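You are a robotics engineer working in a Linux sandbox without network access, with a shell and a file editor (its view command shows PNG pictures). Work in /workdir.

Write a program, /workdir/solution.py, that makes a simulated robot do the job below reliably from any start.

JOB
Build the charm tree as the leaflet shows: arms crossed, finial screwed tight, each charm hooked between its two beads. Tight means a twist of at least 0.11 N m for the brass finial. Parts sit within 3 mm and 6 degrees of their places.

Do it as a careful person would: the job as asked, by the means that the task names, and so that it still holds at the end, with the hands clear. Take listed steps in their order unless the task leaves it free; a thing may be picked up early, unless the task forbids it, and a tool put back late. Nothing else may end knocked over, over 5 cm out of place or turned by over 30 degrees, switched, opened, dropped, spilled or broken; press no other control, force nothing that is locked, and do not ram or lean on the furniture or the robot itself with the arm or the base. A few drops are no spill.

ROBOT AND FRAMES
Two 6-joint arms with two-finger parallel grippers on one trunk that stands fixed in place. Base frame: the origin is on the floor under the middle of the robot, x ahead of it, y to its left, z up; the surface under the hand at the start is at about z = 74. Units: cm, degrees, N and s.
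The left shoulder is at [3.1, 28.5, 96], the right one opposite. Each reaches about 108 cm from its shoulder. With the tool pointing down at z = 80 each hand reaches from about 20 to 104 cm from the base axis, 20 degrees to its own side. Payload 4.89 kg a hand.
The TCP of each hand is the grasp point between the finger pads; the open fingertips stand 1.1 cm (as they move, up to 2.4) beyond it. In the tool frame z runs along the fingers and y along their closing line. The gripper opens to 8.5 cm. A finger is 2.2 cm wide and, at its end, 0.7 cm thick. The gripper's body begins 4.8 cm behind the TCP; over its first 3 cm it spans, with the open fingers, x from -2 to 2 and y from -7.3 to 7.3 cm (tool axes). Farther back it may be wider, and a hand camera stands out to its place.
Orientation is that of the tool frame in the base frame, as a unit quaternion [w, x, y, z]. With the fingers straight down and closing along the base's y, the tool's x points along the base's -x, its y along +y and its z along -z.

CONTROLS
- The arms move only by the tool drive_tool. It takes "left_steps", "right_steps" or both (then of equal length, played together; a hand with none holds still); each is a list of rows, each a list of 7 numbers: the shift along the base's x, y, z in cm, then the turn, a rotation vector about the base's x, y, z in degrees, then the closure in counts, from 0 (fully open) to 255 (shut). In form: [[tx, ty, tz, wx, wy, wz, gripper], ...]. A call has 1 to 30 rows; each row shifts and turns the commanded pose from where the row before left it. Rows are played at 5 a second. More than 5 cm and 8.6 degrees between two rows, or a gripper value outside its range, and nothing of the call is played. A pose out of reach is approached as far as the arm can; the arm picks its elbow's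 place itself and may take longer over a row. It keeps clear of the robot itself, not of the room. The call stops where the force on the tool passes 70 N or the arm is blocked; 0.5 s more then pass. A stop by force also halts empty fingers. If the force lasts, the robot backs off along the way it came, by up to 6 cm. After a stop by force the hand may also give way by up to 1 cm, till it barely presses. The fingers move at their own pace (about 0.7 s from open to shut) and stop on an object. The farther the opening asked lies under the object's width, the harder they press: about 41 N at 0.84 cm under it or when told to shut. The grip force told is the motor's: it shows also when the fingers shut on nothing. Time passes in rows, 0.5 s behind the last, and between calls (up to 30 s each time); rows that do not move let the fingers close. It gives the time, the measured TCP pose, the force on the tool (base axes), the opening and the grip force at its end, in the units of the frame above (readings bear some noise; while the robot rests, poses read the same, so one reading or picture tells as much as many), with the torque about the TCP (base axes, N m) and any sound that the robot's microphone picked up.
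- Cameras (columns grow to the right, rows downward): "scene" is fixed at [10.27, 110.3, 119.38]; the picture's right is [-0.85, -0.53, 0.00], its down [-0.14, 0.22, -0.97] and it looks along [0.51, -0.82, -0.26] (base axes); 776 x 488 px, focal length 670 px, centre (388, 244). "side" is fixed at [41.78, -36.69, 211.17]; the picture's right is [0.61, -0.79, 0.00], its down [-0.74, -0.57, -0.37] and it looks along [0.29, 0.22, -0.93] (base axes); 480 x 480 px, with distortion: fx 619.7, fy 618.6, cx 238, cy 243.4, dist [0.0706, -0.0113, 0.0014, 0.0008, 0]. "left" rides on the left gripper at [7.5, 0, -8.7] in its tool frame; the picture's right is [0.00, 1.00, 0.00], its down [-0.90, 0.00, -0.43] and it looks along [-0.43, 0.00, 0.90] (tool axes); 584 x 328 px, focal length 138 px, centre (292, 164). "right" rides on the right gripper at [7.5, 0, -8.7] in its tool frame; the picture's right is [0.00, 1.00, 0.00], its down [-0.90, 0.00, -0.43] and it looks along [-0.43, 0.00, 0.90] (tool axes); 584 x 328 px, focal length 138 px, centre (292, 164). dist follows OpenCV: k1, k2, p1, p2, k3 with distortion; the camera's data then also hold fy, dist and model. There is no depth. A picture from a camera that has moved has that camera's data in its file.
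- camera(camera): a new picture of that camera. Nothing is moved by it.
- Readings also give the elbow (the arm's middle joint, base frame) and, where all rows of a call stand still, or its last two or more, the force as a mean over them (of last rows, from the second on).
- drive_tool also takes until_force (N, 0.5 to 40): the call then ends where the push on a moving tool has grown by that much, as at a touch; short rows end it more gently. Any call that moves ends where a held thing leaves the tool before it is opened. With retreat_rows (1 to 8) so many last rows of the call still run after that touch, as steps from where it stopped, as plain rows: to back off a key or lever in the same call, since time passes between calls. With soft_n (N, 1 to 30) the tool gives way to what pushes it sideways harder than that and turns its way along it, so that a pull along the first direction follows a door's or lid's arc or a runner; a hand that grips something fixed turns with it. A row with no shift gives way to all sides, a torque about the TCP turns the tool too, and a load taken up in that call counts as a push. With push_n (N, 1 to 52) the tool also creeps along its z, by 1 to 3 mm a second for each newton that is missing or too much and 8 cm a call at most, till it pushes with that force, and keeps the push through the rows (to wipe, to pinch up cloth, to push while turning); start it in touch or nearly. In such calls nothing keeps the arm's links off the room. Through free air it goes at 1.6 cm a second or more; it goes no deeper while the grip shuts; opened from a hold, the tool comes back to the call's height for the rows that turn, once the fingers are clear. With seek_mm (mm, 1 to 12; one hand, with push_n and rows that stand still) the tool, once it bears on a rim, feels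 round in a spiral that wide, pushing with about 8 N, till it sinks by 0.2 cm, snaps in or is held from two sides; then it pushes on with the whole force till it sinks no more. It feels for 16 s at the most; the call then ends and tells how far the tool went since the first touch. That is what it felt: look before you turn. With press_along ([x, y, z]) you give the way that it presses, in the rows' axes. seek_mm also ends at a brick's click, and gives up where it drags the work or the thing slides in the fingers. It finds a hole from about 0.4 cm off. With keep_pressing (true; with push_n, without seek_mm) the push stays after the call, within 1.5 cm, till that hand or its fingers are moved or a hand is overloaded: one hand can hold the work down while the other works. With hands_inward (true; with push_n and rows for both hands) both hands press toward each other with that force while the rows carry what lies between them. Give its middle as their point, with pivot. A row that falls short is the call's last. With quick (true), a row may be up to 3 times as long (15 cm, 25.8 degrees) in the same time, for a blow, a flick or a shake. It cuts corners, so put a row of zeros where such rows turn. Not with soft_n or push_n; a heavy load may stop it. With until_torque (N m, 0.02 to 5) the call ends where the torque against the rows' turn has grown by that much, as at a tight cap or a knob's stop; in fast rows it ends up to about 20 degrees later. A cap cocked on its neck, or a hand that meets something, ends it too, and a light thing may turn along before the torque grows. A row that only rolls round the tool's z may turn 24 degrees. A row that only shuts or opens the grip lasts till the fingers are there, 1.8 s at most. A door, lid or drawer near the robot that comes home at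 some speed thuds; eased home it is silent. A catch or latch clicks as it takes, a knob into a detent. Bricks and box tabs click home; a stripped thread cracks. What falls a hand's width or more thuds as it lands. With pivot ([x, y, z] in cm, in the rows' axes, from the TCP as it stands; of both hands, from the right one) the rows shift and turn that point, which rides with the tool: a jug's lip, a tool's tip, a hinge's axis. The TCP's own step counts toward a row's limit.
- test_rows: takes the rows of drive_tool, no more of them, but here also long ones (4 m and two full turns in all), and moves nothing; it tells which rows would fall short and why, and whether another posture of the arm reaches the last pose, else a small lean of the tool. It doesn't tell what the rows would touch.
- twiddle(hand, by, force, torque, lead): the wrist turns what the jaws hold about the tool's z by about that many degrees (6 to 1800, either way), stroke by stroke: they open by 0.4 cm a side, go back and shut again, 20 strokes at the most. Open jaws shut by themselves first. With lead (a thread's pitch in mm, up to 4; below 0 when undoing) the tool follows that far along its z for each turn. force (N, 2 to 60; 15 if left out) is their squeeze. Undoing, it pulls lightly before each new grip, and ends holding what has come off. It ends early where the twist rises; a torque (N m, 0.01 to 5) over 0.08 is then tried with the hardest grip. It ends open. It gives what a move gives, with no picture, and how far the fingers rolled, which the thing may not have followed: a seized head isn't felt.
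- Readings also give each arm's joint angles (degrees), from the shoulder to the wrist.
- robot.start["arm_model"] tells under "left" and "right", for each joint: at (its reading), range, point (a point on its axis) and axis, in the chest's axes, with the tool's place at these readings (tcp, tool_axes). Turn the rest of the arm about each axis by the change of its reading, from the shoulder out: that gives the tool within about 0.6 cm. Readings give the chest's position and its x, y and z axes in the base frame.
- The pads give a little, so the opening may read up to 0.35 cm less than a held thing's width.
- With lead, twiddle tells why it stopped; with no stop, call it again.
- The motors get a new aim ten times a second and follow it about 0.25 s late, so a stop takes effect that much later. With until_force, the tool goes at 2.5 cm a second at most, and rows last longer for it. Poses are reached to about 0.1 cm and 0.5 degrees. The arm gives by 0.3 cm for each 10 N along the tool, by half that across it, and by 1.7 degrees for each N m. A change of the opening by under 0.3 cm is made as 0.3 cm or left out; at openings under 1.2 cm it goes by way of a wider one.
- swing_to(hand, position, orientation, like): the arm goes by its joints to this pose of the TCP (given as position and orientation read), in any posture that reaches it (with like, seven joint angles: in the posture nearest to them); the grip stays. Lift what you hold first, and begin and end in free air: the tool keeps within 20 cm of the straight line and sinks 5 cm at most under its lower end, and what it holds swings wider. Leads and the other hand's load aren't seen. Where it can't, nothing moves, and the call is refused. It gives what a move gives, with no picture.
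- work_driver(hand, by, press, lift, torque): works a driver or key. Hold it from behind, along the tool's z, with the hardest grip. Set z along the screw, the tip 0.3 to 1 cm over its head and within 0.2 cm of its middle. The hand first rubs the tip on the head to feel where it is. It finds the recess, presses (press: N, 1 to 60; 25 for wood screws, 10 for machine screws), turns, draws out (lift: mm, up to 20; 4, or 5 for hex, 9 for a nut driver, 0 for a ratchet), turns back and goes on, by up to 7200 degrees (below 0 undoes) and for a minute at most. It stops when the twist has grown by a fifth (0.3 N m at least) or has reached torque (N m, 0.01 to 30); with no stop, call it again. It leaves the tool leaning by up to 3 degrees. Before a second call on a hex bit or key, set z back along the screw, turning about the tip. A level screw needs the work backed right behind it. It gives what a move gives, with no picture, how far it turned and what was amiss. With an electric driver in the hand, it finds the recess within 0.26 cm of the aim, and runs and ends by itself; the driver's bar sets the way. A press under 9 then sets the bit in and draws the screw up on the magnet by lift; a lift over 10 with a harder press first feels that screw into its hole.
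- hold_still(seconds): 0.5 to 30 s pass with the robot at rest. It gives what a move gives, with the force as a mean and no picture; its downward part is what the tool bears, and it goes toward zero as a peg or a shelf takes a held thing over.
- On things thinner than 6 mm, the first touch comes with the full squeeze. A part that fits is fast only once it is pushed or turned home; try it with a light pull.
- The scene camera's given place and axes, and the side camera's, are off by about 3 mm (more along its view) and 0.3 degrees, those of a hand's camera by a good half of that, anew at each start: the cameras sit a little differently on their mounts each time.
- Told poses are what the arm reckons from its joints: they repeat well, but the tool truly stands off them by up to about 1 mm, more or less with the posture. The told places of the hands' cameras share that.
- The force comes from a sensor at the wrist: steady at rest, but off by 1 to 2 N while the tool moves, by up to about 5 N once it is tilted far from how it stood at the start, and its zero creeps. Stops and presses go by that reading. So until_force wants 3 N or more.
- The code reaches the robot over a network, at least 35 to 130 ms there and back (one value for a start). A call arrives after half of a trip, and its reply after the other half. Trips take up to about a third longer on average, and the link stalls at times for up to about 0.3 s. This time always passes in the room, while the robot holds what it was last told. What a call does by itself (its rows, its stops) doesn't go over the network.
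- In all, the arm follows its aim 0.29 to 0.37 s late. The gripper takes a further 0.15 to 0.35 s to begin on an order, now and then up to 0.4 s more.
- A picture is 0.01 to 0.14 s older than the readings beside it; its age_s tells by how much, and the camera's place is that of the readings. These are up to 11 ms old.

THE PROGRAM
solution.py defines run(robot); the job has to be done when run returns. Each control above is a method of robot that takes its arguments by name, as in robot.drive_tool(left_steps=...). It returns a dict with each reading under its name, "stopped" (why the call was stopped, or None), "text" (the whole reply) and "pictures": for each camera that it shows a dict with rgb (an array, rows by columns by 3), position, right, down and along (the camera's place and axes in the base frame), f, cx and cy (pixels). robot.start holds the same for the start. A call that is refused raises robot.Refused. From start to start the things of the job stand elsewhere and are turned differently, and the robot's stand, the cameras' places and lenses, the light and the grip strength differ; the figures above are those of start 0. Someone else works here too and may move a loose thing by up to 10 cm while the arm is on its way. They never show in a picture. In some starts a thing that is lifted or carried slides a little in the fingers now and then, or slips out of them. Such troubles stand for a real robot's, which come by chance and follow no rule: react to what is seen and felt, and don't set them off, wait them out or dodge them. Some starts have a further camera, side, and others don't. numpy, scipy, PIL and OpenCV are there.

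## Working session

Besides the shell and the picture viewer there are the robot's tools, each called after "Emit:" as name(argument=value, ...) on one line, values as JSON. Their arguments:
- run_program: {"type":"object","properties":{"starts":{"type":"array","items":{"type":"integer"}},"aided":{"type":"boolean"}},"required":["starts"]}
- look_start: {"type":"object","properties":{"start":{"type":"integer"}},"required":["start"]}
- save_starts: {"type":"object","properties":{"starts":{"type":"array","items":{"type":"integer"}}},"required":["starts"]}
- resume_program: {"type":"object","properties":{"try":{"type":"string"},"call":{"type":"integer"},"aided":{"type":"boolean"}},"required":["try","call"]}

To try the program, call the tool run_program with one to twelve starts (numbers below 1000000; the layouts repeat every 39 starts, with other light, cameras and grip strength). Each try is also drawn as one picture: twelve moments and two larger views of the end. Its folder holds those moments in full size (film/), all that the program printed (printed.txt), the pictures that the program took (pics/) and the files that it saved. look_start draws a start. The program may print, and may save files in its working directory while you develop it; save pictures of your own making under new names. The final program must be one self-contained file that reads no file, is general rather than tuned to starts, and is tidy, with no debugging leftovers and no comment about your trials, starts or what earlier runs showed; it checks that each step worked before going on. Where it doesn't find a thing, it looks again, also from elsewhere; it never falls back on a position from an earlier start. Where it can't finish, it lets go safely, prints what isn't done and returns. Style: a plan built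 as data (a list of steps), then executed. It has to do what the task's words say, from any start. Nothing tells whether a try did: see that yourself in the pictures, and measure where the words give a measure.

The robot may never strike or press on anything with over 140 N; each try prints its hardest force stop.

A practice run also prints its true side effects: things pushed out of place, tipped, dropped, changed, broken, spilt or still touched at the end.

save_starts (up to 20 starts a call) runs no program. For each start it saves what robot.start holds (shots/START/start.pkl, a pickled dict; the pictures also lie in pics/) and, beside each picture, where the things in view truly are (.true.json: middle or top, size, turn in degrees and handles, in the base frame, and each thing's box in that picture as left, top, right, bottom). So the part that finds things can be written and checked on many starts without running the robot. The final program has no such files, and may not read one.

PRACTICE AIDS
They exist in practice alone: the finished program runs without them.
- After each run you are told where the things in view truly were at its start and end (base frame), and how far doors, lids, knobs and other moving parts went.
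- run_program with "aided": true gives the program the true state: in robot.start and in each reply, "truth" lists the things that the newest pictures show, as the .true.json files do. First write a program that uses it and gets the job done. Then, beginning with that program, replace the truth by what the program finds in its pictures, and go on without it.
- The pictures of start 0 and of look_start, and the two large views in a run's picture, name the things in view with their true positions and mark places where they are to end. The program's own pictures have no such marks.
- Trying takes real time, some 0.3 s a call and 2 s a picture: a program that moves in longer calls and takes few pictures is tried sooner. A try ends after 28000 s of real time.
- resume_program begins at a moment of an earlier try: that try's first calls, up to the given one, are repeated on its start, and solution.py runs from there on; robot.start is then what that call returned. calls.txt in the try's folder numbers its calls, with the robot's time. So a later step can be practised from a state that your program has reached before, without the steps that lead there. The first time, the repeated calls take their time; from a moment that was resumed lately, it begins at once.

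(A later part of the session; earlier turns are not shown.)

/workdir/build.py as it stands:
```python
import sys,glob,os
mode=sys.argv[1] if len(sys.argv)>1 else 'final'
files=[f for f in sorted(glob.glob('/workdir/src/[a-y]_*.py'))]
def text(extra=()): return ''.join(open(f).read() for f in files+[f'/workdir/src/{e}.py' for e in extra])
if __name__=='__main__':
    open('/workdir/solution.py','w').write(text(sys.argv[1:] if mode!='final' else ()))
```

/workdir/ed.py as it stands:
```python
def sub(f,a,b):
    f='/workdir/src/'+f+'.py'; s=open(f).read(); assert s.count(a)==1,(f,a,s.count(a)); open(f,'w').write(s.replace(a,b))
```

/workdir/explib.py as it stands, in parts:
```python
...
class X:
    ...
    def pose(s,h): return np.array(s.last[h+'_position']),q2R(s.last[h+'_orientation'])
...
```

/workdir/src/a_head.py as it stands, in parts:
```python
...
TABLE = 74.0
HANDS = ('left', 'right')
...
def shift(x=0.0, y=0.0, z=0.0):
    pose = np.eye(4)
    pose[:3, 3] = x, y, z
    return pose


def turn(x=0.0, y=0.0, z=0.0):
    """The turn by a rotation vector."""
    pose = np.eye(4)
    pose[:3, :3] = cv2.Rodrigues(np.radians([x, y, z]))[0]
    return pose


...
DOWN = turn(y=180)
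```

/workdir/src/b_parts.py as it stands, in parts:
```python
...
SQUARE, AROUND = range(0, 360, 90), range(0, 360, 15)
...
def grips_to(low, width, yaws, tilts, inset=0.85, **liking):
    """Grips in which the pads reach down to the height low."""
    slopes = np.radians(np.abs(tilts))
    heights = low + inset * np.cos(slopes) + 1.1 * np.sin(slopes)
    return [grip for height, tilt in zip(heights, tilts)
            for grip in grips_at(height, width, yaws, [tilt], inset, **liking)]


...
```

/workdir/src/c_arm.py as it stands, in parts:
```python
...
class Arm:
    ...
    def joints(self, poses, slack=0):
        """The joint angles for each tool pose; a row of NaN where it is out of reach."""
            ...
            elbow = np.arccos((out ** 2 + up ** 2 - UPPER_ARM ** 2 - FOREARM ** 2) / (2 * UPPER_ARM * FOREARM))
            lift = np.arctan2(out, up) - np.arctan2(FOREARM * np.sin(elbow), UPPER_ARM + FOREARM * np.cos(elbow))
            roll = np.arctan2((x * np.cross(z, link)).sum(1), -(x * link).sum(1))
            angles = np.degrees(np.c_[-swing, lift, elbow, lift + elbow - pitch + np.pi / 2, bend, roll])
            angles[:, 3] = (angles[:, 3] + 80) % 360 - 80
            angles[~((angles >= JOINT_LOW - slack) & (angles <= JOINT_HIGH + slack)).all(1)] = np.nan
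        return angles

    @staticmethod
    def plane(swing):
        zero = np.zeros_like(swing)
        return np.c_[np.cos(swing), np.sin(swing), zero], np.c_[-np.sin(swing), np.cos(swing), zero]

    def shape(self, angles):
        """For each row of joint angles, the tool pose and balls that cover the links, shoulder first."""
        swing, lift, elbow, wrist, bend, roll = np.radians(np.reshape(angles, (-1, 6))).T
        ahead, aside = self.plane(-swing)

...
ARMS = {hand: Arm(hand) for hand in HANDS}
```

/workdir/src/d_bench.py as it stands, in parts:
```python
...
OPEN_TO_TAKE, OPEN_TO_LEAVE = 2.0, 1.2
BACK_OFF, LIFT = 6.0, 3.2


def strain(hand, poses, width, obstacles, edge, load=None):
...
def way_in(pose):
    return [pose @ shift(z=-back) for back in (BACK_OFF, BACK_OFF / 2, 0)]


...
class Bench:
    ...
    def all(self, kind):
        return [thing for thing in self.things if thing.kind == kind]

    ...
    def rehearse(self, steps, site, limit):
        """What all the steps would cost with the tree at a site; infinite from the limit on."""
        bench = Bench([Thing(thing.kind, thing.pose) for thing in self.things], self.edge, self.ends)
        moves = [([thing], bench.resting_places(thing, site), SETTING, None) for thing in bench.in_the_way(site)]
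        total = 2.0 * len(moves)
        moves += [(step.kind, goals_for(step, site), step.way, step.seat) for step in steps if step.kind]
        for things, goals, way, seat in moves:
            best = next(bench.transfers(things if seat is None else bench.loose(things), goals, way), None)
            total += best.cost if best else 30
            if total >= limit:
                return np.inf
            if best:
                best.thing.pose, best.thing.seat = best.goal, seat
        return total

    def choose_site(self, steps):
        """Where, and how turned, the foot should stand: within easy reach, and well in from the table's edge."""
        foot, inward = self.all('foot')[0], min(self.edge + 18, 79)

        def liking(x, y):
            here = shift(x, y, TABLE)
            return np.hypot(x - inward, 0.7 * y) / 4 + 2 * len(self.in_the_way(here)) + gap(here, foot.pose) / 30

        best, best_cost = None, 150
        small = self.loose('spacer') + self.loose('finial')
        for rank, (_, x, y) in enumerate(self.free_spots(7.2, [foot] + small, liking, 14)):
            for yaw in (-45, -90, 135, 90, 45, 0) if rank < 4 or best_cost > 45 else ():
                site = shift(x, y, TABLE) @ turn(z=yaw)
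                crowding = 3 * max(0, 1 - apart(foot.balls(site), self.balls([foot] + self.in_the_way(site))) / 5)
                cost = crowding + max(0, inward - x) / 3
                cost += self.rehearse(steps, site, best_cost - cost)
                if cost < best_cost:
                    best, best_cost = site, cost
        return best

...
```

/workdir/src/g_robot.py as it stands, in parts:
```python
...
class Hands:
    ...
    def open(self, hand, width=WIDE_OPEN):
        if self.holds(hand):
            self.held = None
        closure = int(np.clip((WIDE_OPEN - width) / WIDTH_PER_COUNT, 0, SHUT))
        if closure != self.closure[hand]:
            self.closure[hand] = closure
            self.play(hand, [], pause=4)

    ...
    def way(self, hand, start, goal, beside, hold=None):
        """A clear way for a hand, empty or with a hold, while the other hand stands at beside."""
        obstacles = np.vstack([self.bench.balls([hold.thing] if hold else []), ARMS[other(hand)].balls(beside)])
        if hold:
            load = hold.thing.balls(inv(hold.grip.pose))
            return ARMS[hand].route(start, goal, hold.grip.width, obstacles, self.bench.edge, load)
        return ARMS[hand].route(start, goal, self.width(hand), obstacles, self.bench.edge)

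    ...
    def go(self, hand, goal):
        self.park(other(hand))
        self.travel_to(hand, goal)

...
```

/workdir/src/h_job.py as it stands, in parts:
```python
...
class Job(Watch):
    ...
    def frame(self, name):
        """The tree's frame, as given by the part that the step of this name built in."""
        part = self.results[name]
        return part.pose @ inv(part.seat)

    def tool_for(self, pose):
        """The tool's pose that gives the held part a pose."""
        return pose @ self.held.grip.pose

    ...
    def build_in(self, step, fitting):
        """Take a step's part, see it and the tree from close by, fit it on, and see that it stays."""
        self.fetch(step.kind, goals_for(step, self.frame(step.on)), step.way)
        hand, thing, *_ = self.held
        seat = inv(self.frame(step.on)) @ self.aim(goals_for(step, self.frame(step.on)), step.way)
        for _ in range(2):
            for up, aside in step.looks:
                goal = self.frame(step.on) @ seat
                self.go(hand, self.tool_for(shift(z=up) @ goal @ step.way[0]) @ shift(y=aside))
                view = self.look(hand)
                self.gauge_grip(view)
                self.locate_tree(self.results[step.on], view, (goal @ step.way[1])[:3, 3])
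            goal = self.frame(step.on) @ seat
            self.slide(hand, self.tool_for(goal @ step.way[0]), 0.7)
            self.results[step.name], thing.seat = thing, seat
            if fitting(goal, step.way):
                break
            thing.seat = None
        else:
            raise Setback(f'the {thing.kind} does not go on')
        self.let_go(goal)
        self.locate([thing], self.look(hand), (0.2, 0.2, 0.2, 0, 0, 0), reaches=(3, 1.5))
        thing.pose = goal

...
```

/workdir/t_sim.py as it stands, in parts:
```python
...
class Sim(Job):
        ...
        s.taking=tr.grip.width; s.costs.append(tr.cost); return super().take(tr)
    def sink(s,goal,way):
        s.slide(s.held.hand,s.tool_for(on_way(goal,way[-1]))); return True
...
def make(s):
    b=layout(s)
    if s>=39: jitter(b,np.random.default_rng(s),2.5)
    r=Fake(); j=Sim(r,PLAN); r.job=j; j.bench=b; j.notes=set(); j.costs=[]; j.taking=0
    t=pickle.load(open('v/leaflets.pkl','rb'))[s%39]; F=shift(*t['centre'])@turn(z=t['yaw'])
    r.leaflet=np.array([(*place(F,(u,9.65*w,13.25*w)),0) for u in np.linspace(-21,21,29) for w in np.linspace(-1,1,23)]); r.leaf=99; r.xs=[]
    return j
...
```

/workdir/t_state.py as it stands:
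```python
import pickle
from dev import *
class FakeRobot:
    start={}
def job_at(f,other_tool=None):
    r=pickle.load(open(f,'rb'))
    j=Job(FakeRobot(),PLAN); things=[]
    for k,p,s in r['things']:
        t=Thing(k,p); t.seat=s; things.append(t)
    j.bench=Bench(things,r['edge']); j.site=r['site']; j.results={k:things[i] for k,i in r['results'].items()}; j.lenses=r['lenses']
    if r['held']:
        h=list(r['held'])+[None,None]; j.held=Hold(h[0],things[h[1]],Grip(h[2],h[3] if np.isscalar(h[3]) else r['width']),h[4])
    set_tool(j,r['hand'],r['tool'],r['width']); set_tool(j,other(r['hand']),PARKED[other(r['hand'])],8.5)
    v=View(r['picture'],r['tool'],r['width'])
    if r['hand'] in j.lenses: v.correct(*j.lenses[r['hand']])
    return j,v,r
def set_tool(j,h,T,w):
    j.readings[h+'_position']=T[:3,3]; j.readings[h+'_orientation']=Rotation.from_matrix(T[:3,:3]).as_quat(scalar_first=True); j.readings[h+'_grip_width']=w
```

```bash
cd /workdir && python3 - <<'E'
from ed import sub
sub('d_bench','''        """Where, and how turned, the foot should stand: within easy reach, and well in from the table's edge."""
        foot, inward = self.all('foot')[0], min(self.edge + 18, 79)
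''','''        """Where, and how turned, the foot should stand: well in from the table's edge, with reach to spare."""
        foot, inward = self.all('foot')[0], min(self.edge + 16, 76)
''')
sub('d_bench','''            for yaw in (-45, -90, 135, 90, 45, 0) if rank < 4 or best_cost > 45 else ():''','''            for yaw in (-45, -90, 135, 90, 45, 0) if rank < 5 or best_cost > 45 else ():''')
sub('d_bench','''                cost = crowding + max(0, inward - x) / 3
                cost += self.rehearse(steps, site, best_cost - cost)
''','''                cost = crowding + max((inward - x) / 3, x - inward - 2, 0)
                rehearsal = self.rehearse(steps, site, best_cost - cost)
                if rehearsal < np.inf:
                    rehearsal = (rehearsal + self.rehearse(steps, shift(x=1) @ site, 150)) / 2
                cost += rehearsal
''')
sub('d_bench','''        total = 2.0 * len(moves)
''','''        from_above = way_in(shift(*site[:2, 3], TABLE + TREE_HEIGHT) @ DOWN)
        total = 2.0 * len(moves) + 30 * (not any(ARMS[hand].reaches(from_above) for hand in HANDS))
''')
sub('d_bench','''BACK_OFF, LIFT = 6.0, 3.2
''','''BACK_OFF, LIFT = 6.0, 3.2
TREE_HEIGHT = 26.5
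''')
sub('c_arm','''    @staticmethod
    def plane(''','''    def reaches(self, poses):
        return not np.isnan(self.joints(poses)).any()

    @staticmethod
    def plane(''')
sub('h_job','''                goal = self.frame(step.on) @ seat
                self.go(hand, self.tool_for(shift(z=up) @ goal @ step.way[0]) @ shift(y=aside))
''','''                goal = self.frame(step.on) @ seat
                over = self.tool_for(shift(z=up) @ goal @ step.way[0])
                self.go(hand, max((over @ shift(y=side) for side in (aside, -aside)), key=ARMS[hand].reaches))
''')
s=open('t_sim.py').read()
s=s.replace("""    def sink(s,""","""    def stand_foot_noise(s):
        f=s.results['foot']; rng=np.random.default_rng(s.seed); f.pose=shift(*rng.normal(0,.2,2))@f.pose@turn(z=rng.normal(0,1.2))
    def set_down(s,goals):
        t=s.held.thing; super().set_down(goals)
        if t.kind=='foot': rng=np.random.default_rng(s.seed); t.pose=shift(*rng.normal(0,.2,2))@t.pose@turn(z=rng.normal(0,1.2))
    def sink(s,""")
s=s.replace("""    def stand_foot_noise(s):
        f=s.results['foot']; rng=np.random.default_rng(s.seed); f.pose=shift(*rng.normal(0,.2,2))@f.pose@turn(z=rng.normal(0,1.2))
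""","")
s=s.replace("j.taking=0\n","j.taking=0; j.seed=s\n",1)
open('t_sim.py','w').write(s)
E
grep -n "def grips_to" -A14 src/b_parts.py; python3 - <<'E'
from dev import *
g=grips_to(0.35, 2.95, AROUND, [0])[0]; print('TCP over finial base',g.pose[2,3], '-> z', 74+23.5+g.pose[2,3])
for x,y in [(76,0),(78,0),(78.2,-6),(80,0),(83.7,12),(83.7,4.5),(83.3,13.4)]:
    print(x,y,[[ARMS[h].reaches(way_in(shift(x,y,TABLE+H)@DOWN)) for h in HANDS] for H in (26.5,23.5+g.pose[2,3])])
E
```

```text
84:def grips_to(low, width, yaws, tilts, inset=0.85, **liking):
85-    """Grips in which the pads reach down to the height low."""
86-    slopes = np.radians(np.abs(tilts))
87-    heights = low + inset * np.cos(slopes) + 1.1 * np.sin(slopes)
88-    return [grip for height, tilt in zip(heights, tilts)
89-            for grip in grips_at(height, width, yaws, [tilt], inset, **liking)]
90-
91-
92-def both_ways(*tilts):
93-    return [side * tilt for tilt in tilts for side in (1, -1)]
94-
95-
96-def lying(height, middle, yaws, tipped=90):
97-    """The rest of a part on its side, with the given point of its axis over the origin."""
98-    return Rest(shift(z=height) @ turn(y=tipped) @ shift(z=-middle), yaws)
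TCP over finial base 2.7 -> z 100.2
76 0 [[True, True], [True, True]]
78 0 [[True, True], [True, True]]
78.2 -6 [[False, True], [False, True]]
80 0 [[False, False], [False, False]]
83.7 12 [[True, False], [True, False]]
83.7 4.5 [[False, False], [False, False]]
83.3 13.4 [[True, False], [True, False]]
```

```bash
cd /workdir && export OMP_NUM_THREADS=1 OPENBLAS_NUM_THREADS=1
python3 t_sim.py "list(range(0,78,2))" > v/sim_a.txt 2>&1 &
python3 t_sim.py "list(range(1,78,2))" > v/sim_b.txt 2>&1 &
wait; cat v/sim_[ab].txt | wc -l
```

```text
Still running in the background as job /tmp/bash_jobs.1000/013c32eed0e9 (pid 9574).
```

```bash
cd /workdir
sleep 560; cat v/sim_[ab].txt | sort -n | cut -d' ' -f1,2,3,7- | cut -c1-150
```

```text
0 OK 81s 14 max 2.2 charms [1.9 1.9 1.6 1.6 1.6 1.4 2.  1.5] flips 0 [ 72.7   3.  -44. ] leaf 12.0 risk 0.055  
1 OK 98s 14 max 2.3 charms [2.  1.9 1.6 2.  1.4 1.5 1.8 1.4] flips 0 [ 73.3  -7.3 -45. ] leaf 10.5 risk 0.122  
2 OK 103s 14 max 3.7 charms [1.9 2.1 1.6 3.7 1.9 1.4 1.8 1.5] flips 0 [ 75.7  -1.6 -45. ] leaf 9.9 risk 0.043  
3 OK 71s 14 max 2.2 charms [1.9 1.9 2.  2.2 1.8 1.3 2.  1.6] flips 0 [ 76.1  -0.5 -44. ] leaf 7.1 risk 0.031  
4 OK 109s 14 max 2.5 charms [2.  1.9 1.6 2.  1.4 1.8 1.8 1.4] flips 0 [ 73.1  -3.  -43. ] leaf 9.2 risk 0.124  
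5 OK 137s 14 max 2.4 charms [1.9 1.9 1.6 1.5 1.5 1.4 1.8 1.4] flips 0 [ 69.5   1.2 -45. ] leaf 8.6 risk 0.097  
6 OK 92s 14 max 2.6 charms [2.2 1.7 1.8 1.9 1.4 1.5 2.3 1.9] flips 0 [ 71.4  12.4 -93. ] leaf 8.1 risk 0.063  
7 OK 117s 14 max 2.0 charms [1.9 1.9 1.6 1.9 1.8 2.  1.6 1.7] flips 0 [ 71.2   6.1 -45. ] leaf 9.6 risk 0.067  
8 OK 92s 14 max 3.0 charms [1.9 1.9 1.6 1.9 1.5 3.  1.6 1.8] flips 0 [ 69.4   5.7 -47. ] leaf 10.6 risk 0.093  
9 OK 54s 14 max 2.4 charms [2.4 2.3 1.6 1.7 1.6 2.3 2.1 2.2] flips 0 [ 83.5  13.5 -92. ] leaf 12.0 risk 0.030  
10 OK 86s 14 max 2.2 charms [1.8 1.8 1.8 2.2 1.7 1.4 2.  1.5] flips 0 [ 78.   -6.1 -91. ] leaf 8.6 risk 0.118  
11 OK 125s 14 max 2.2 charms [2.  2.1 1.7 1.6 1.9 1.4 2.2 1.5] flips 0 [ 75.7   0.3 -44. ] leaf 7.6 risk 0.037  
12 OK 106s 14 max 1.9 charms [1.9 1.9 1.6 1.9 1.7 1.4 1.9 1.9] flips 0 [ 71.2   9.2 -44. ] leaf 8.7 risk 0.066  
13 OK 86s 14 max 4.2 charms [2.  1.9 1.6 1.9 1.5 1.4 1.9 1.4] flips 0 [ 76.6  -5.1 -44. ] leaf 6.6 risk 0.060  
14 OK 86s 14 max 2.5 charms [2.5 1.7 1.6 1.8 2.1 1.9 1.8 1.5] flips 0 [ 77.8  10.3 -92. ] leaf 10.8 risk 0.055  
15 OK 91s 14 max 2.1 charms [1.9 2.  1.7 1.7 1.8 1.4 2.1 1.5] flips 0 [ 72.4   2.8 -45. ] leaf 8.5 risk 0.056  
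16 OK 109s 14 max 2.1 charms [1.9 2.1 1.6 1.5 1.8 1.4 2.1 1.4] flips 0 [ 74.1   0.1 -44. ] leaf 6.9 risk 0.047  
17 OK 90s 14 max 2.0 charms [2.  1.9 1.6 1.6 1.9 1.4 1.9 1.5] flips 0 [ 75.9   0.1 -46. ] leaf 8.5 risk 0.034  
18 OK 147s 14 max 3.7 charms [1.9 1.9 1.6 1.9 1.7 3.7 1.6 1.7] flips 0 [ 68.1   8.8 -44. ] leaf 11.6 risk 0.121  
19 OK 102s 14 max 2.9 charms [1.9 2.9 1.6 1.9 1.8 1.4 1.6 1.6] flips 0 [ 69.6   9.2 -45. ] leaf 7.8 risk 0.088  
20 OK 109s 14 max 2.2 charms [2.  2.  1.7 1.6 1.9 1.5 2.2 1.5] flips 0 [ 75.6   0.2 -43. ] leaf 9.3 risk 0.035  
21 OK 67s 14 max 2.6 charms [2.6 1.8 1.7 1.9 2.1 1.6 1.9 1.9] flips 0 [ 76.3   9.3 -92. ] leaf 8.5 risk 0.071  
22 OK 87s 14 max 2.1 charms [2.  2.1 1.7 1.6 1.9 1.5 1.6 1.5] flips 0 [ 75.4   4.3 -47. ] leaf 12.2 risk 0.038  
23 OK 100s 14 max 2.1 charms [1.9 1.9 1.6 1.9 1.7 2.1 1.6 1.7] flips 0 [ 71.3   6.  -45. ] leaf 6.4 risk 0.064  
24 OK 99s 14 max 5.4 charms [1.9 2.7 1.6 2.2 1.7 1.4 2.  1.4] flips 0 [ 76.5   0.1 -46. ] leaf 8.3 risk 0.066  
25 OK 88s 14 max 2.1 charms [1.9 1.9 1.6 1.6 1.8 1.3 2.1 1.4] flips 0 [ 72.8   3.  -46. ] leaf 6.2 risk 0.052  
26 OK 109s 14 max 2.9 charms [1.9 1.9 1.7 2.9 1.5 1.3 1.8 1.4] flips 0 [ 75.3  -6.6 -44. ] leaf 11.3 risk 0.039  
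27 OK 147s 14 max 2.9 charms [2.6 2.9 1.6 1.5 1.4 1.5 1.9 1.5] flips 0 [ 77.5   6.2 -89. ] leaf 10.9 risk 0.033  
28 OK 124s 15 max 2.6 charms [1.9 2.6 1.8 2.4 1.7 1.4 1.8 1.6] flips 0 [ 76.    1.5 -45. ] leaf 12.3 risk 0.081  
29 OK 88s 14 max 2.4 charms [2.4 2.3 1.6 1.5 1.5 2.2 2.1 1.8] flips 0 [ 80.1  12.  -90. ] leaf 8.7 risk 0.029  
30 OK 86s 14 max 2.0 charms [1.9 1.9 1.6 2.  1.8 1.4 2.  1.6] flips 0 [ 76.    0.1 -46. ] leaf 8.1 risk 0.033  
31 OK 91s 14 max 2.4 charms [2.  1.9 1.7 1.5 1.8 1.4 2.1 1.5] flips 0 [ 76.1   0.1 -44. ] leaf 12.5 risk 0.076  
32 OK 112s 14 max 2.7 charms [2.  1.9 1.7 1.9 1.8 1.4 1.5 1.5] flips 0 [ 72.9   4.7 -45. ] leaf 12.0 risk 0.052  
33 OK 91s 14 max 2.2 charms [1.9 2.1 1.6 1.8 1.9 1.4 2.2 1.5] flips 0 [ 75.8   4.4 -44. ] leaf 3.7 risk 0.036  
35 OK 88s 14 max 3.9 charms [2.4 3.8 2.  1.5 2.1 1.4 3.9 1.7] flips 0 [ 78.5   3.2 -89. ] leaf 9.2 risk 0.025  
```

```bash
cd /workdir && sleep 420; cat v/sim_[ab].txt | wc -l; cat v/sim_[ab].txt | sort -n | grep -v "flips 0.*risk [0-9.]*  *$" | cut -c1-330; cat v/sim_[ab].txt | python3 -c "
import sys,re,numpy as np
L=sys.stdin.read()
print('risk',np.mean([float(x) for x in re.findall(r'risk ([\d.]+)',L)]),'leaf',sorted(float(x) for x in re.findall(r'leaf ([\d.-]+)',L))[:8],'flips',sum(int(x) for x in re.findall(r'flips (\d)',L)),'fail',L.count('FAIL'))"
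```

```text
78
49 OK 78s rows 1832 takes 14 max 7.5 charms [2.4 1.9 1.6 7.5 1.7 1.9 2.3 2.8] flips 1 [ 78.3  -1.2 -45. ] leaf 6.5 risk 0.108  
66 OK 115s rows 1837 takes 15 max 5.7 charms [1.8 1.6 1.9 2.1 5.2 1.4 1.9 5.7] flips 1 [ 71.3  -0.1 134. ] leaf 5.5 risk 0.051  
73 OK 90s rows 1876 takes 14 max 7.4 charms [2.1 1.8 1.8 7.4 1.5 2.1 1.8 1.6] flips 1 [69.5  6.2  0. ] leaf 10.3 risk 0.095  
risk 0.060538461538461534 leaf [1.9, 3.1, 3.7, 4.1, 5.0, 5.1, 5.3, 5.5] flips 3 fail 0
```

```bash
cd /workdir && python3 build.py && awk 'length>120' solution.py | wc -l; python3 -m pyflakes solution.py 2>&1 | head; python3 -c "import ast;ast.parse(open('solution.py').read())"; grep -n -i -E "truth|open\(|pickle|debug|start [0-9]" solution.py | grep -v "self.open(\|def open(" ; diff keep/final_022.py solution.py; cp solution.py keep/final_025.py; rm -rf keep/src_025; cp -r src keep/src_025
```

```text
0
python3.13: No module named pyflakes
402a403,405
>     def reaches(self, poses):
>         return not np.isnan(self.joints(poses)).any()
> 
543a547
> TREE_HEIGHT = 26.5
712c716,717
<         total = 2.0 * len(moves)
---
>         from_above = way_in(shift(*site[:2, 3], TABLE + TREE_HEIGHT) @ DOWN)
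>         total = 2.0 * len(moves) + 30 * (not any(ARMS[hand].reaches(from_above) for hand in HANDS))
724,725c729,730
<         """Where, and how turned, the foot should stand so that every step is within easy reach."""
<         foot = self.all('foot')[0]
---
>         """Where, and how turned, the foot should stand: well in from the table's edge, with reach to spare."""
>         foot, inward = self.all('foot')[0], min(self.edge + 16, 76)
729c734
<             return np.hypot(max(x - 66, 0), 0.7 * y) / 4 + 2 * len(self.in_the_way(here)) + gap(here, foot.pose) / 30
---
>             return np.hypot(x - inward, 0.7 * y) / 4 + 2 * len(self.in_the_way(here)) + gap(here, foot.pose) / 30
734c739
<             for yaw in (-45, -90, 135, 90, 45, 0) if rank < 4 or best_cost > 45 else ():
---
>             for yaw in (-45, -90, 135, 90, 45, 0) if rank < 5 or best_cost > 45 else ():
737c742,746
<                 cost = crowding + self.rehearse(steps, site, best_cost - crowding)
---
>                 cost = crowding + max((inward - x) / 3, x - inward - 2, 0)
>                 rehearsal = self.rehearse(steps, site, best_cost - cost)
>                 if rehearsal < np.inf:
>                     rehearsal = (rehearsal + self.rehearse(steps, shift(x=1) @ site, 150)) / 2
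>                 cost += rehearsal
1477c1486,1487
<         It keeps to the guess unless the view speaks clearly against it.
---
>         It keeps to the guess unless the view speaks clearly against it. A part that hangs far down from
>         the fingers may also have swung in them.
1483a1494,1497
> 
>         def weigh(trust):
>             tried.append((trust * (match([thing], [view], things) or 0), inv(view.tool) @ thing.pose))
> 
1487c1501,1505
<             tried.append(((0.9 if slip else 1) * (match([thing], [view], things) or 0), inv(view.tool) @ thing.pose))
---
>             weigh(0.9 if slip else 1)
>         if self.held.seen is not None and thing.kind.endswith(('mast', 'charm')):
>             thing.pose = view.tool @ max(tried, key=lambda option: option[0])[1]
>             fit([thing], [view], things, (0.3, 0.05, 1, 0.3, 5, 0.3), upright, reaches=(4, 3, 2, 1.5, 1.5))
>             weigh(0.9)
1705c1723,1724
<                 self.go(hand, self.tool_for(shift(z=up) @ goal @ step.way[0]) @ shift(y=aside))
---
>                 over = self.tool_for(shift(z=up) @ goal @ step.way[0])
>                 self.go(hand, max((over @ shift(y=side) for side in (aside, -aside)), key=ARMS[hand].reaches))
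```

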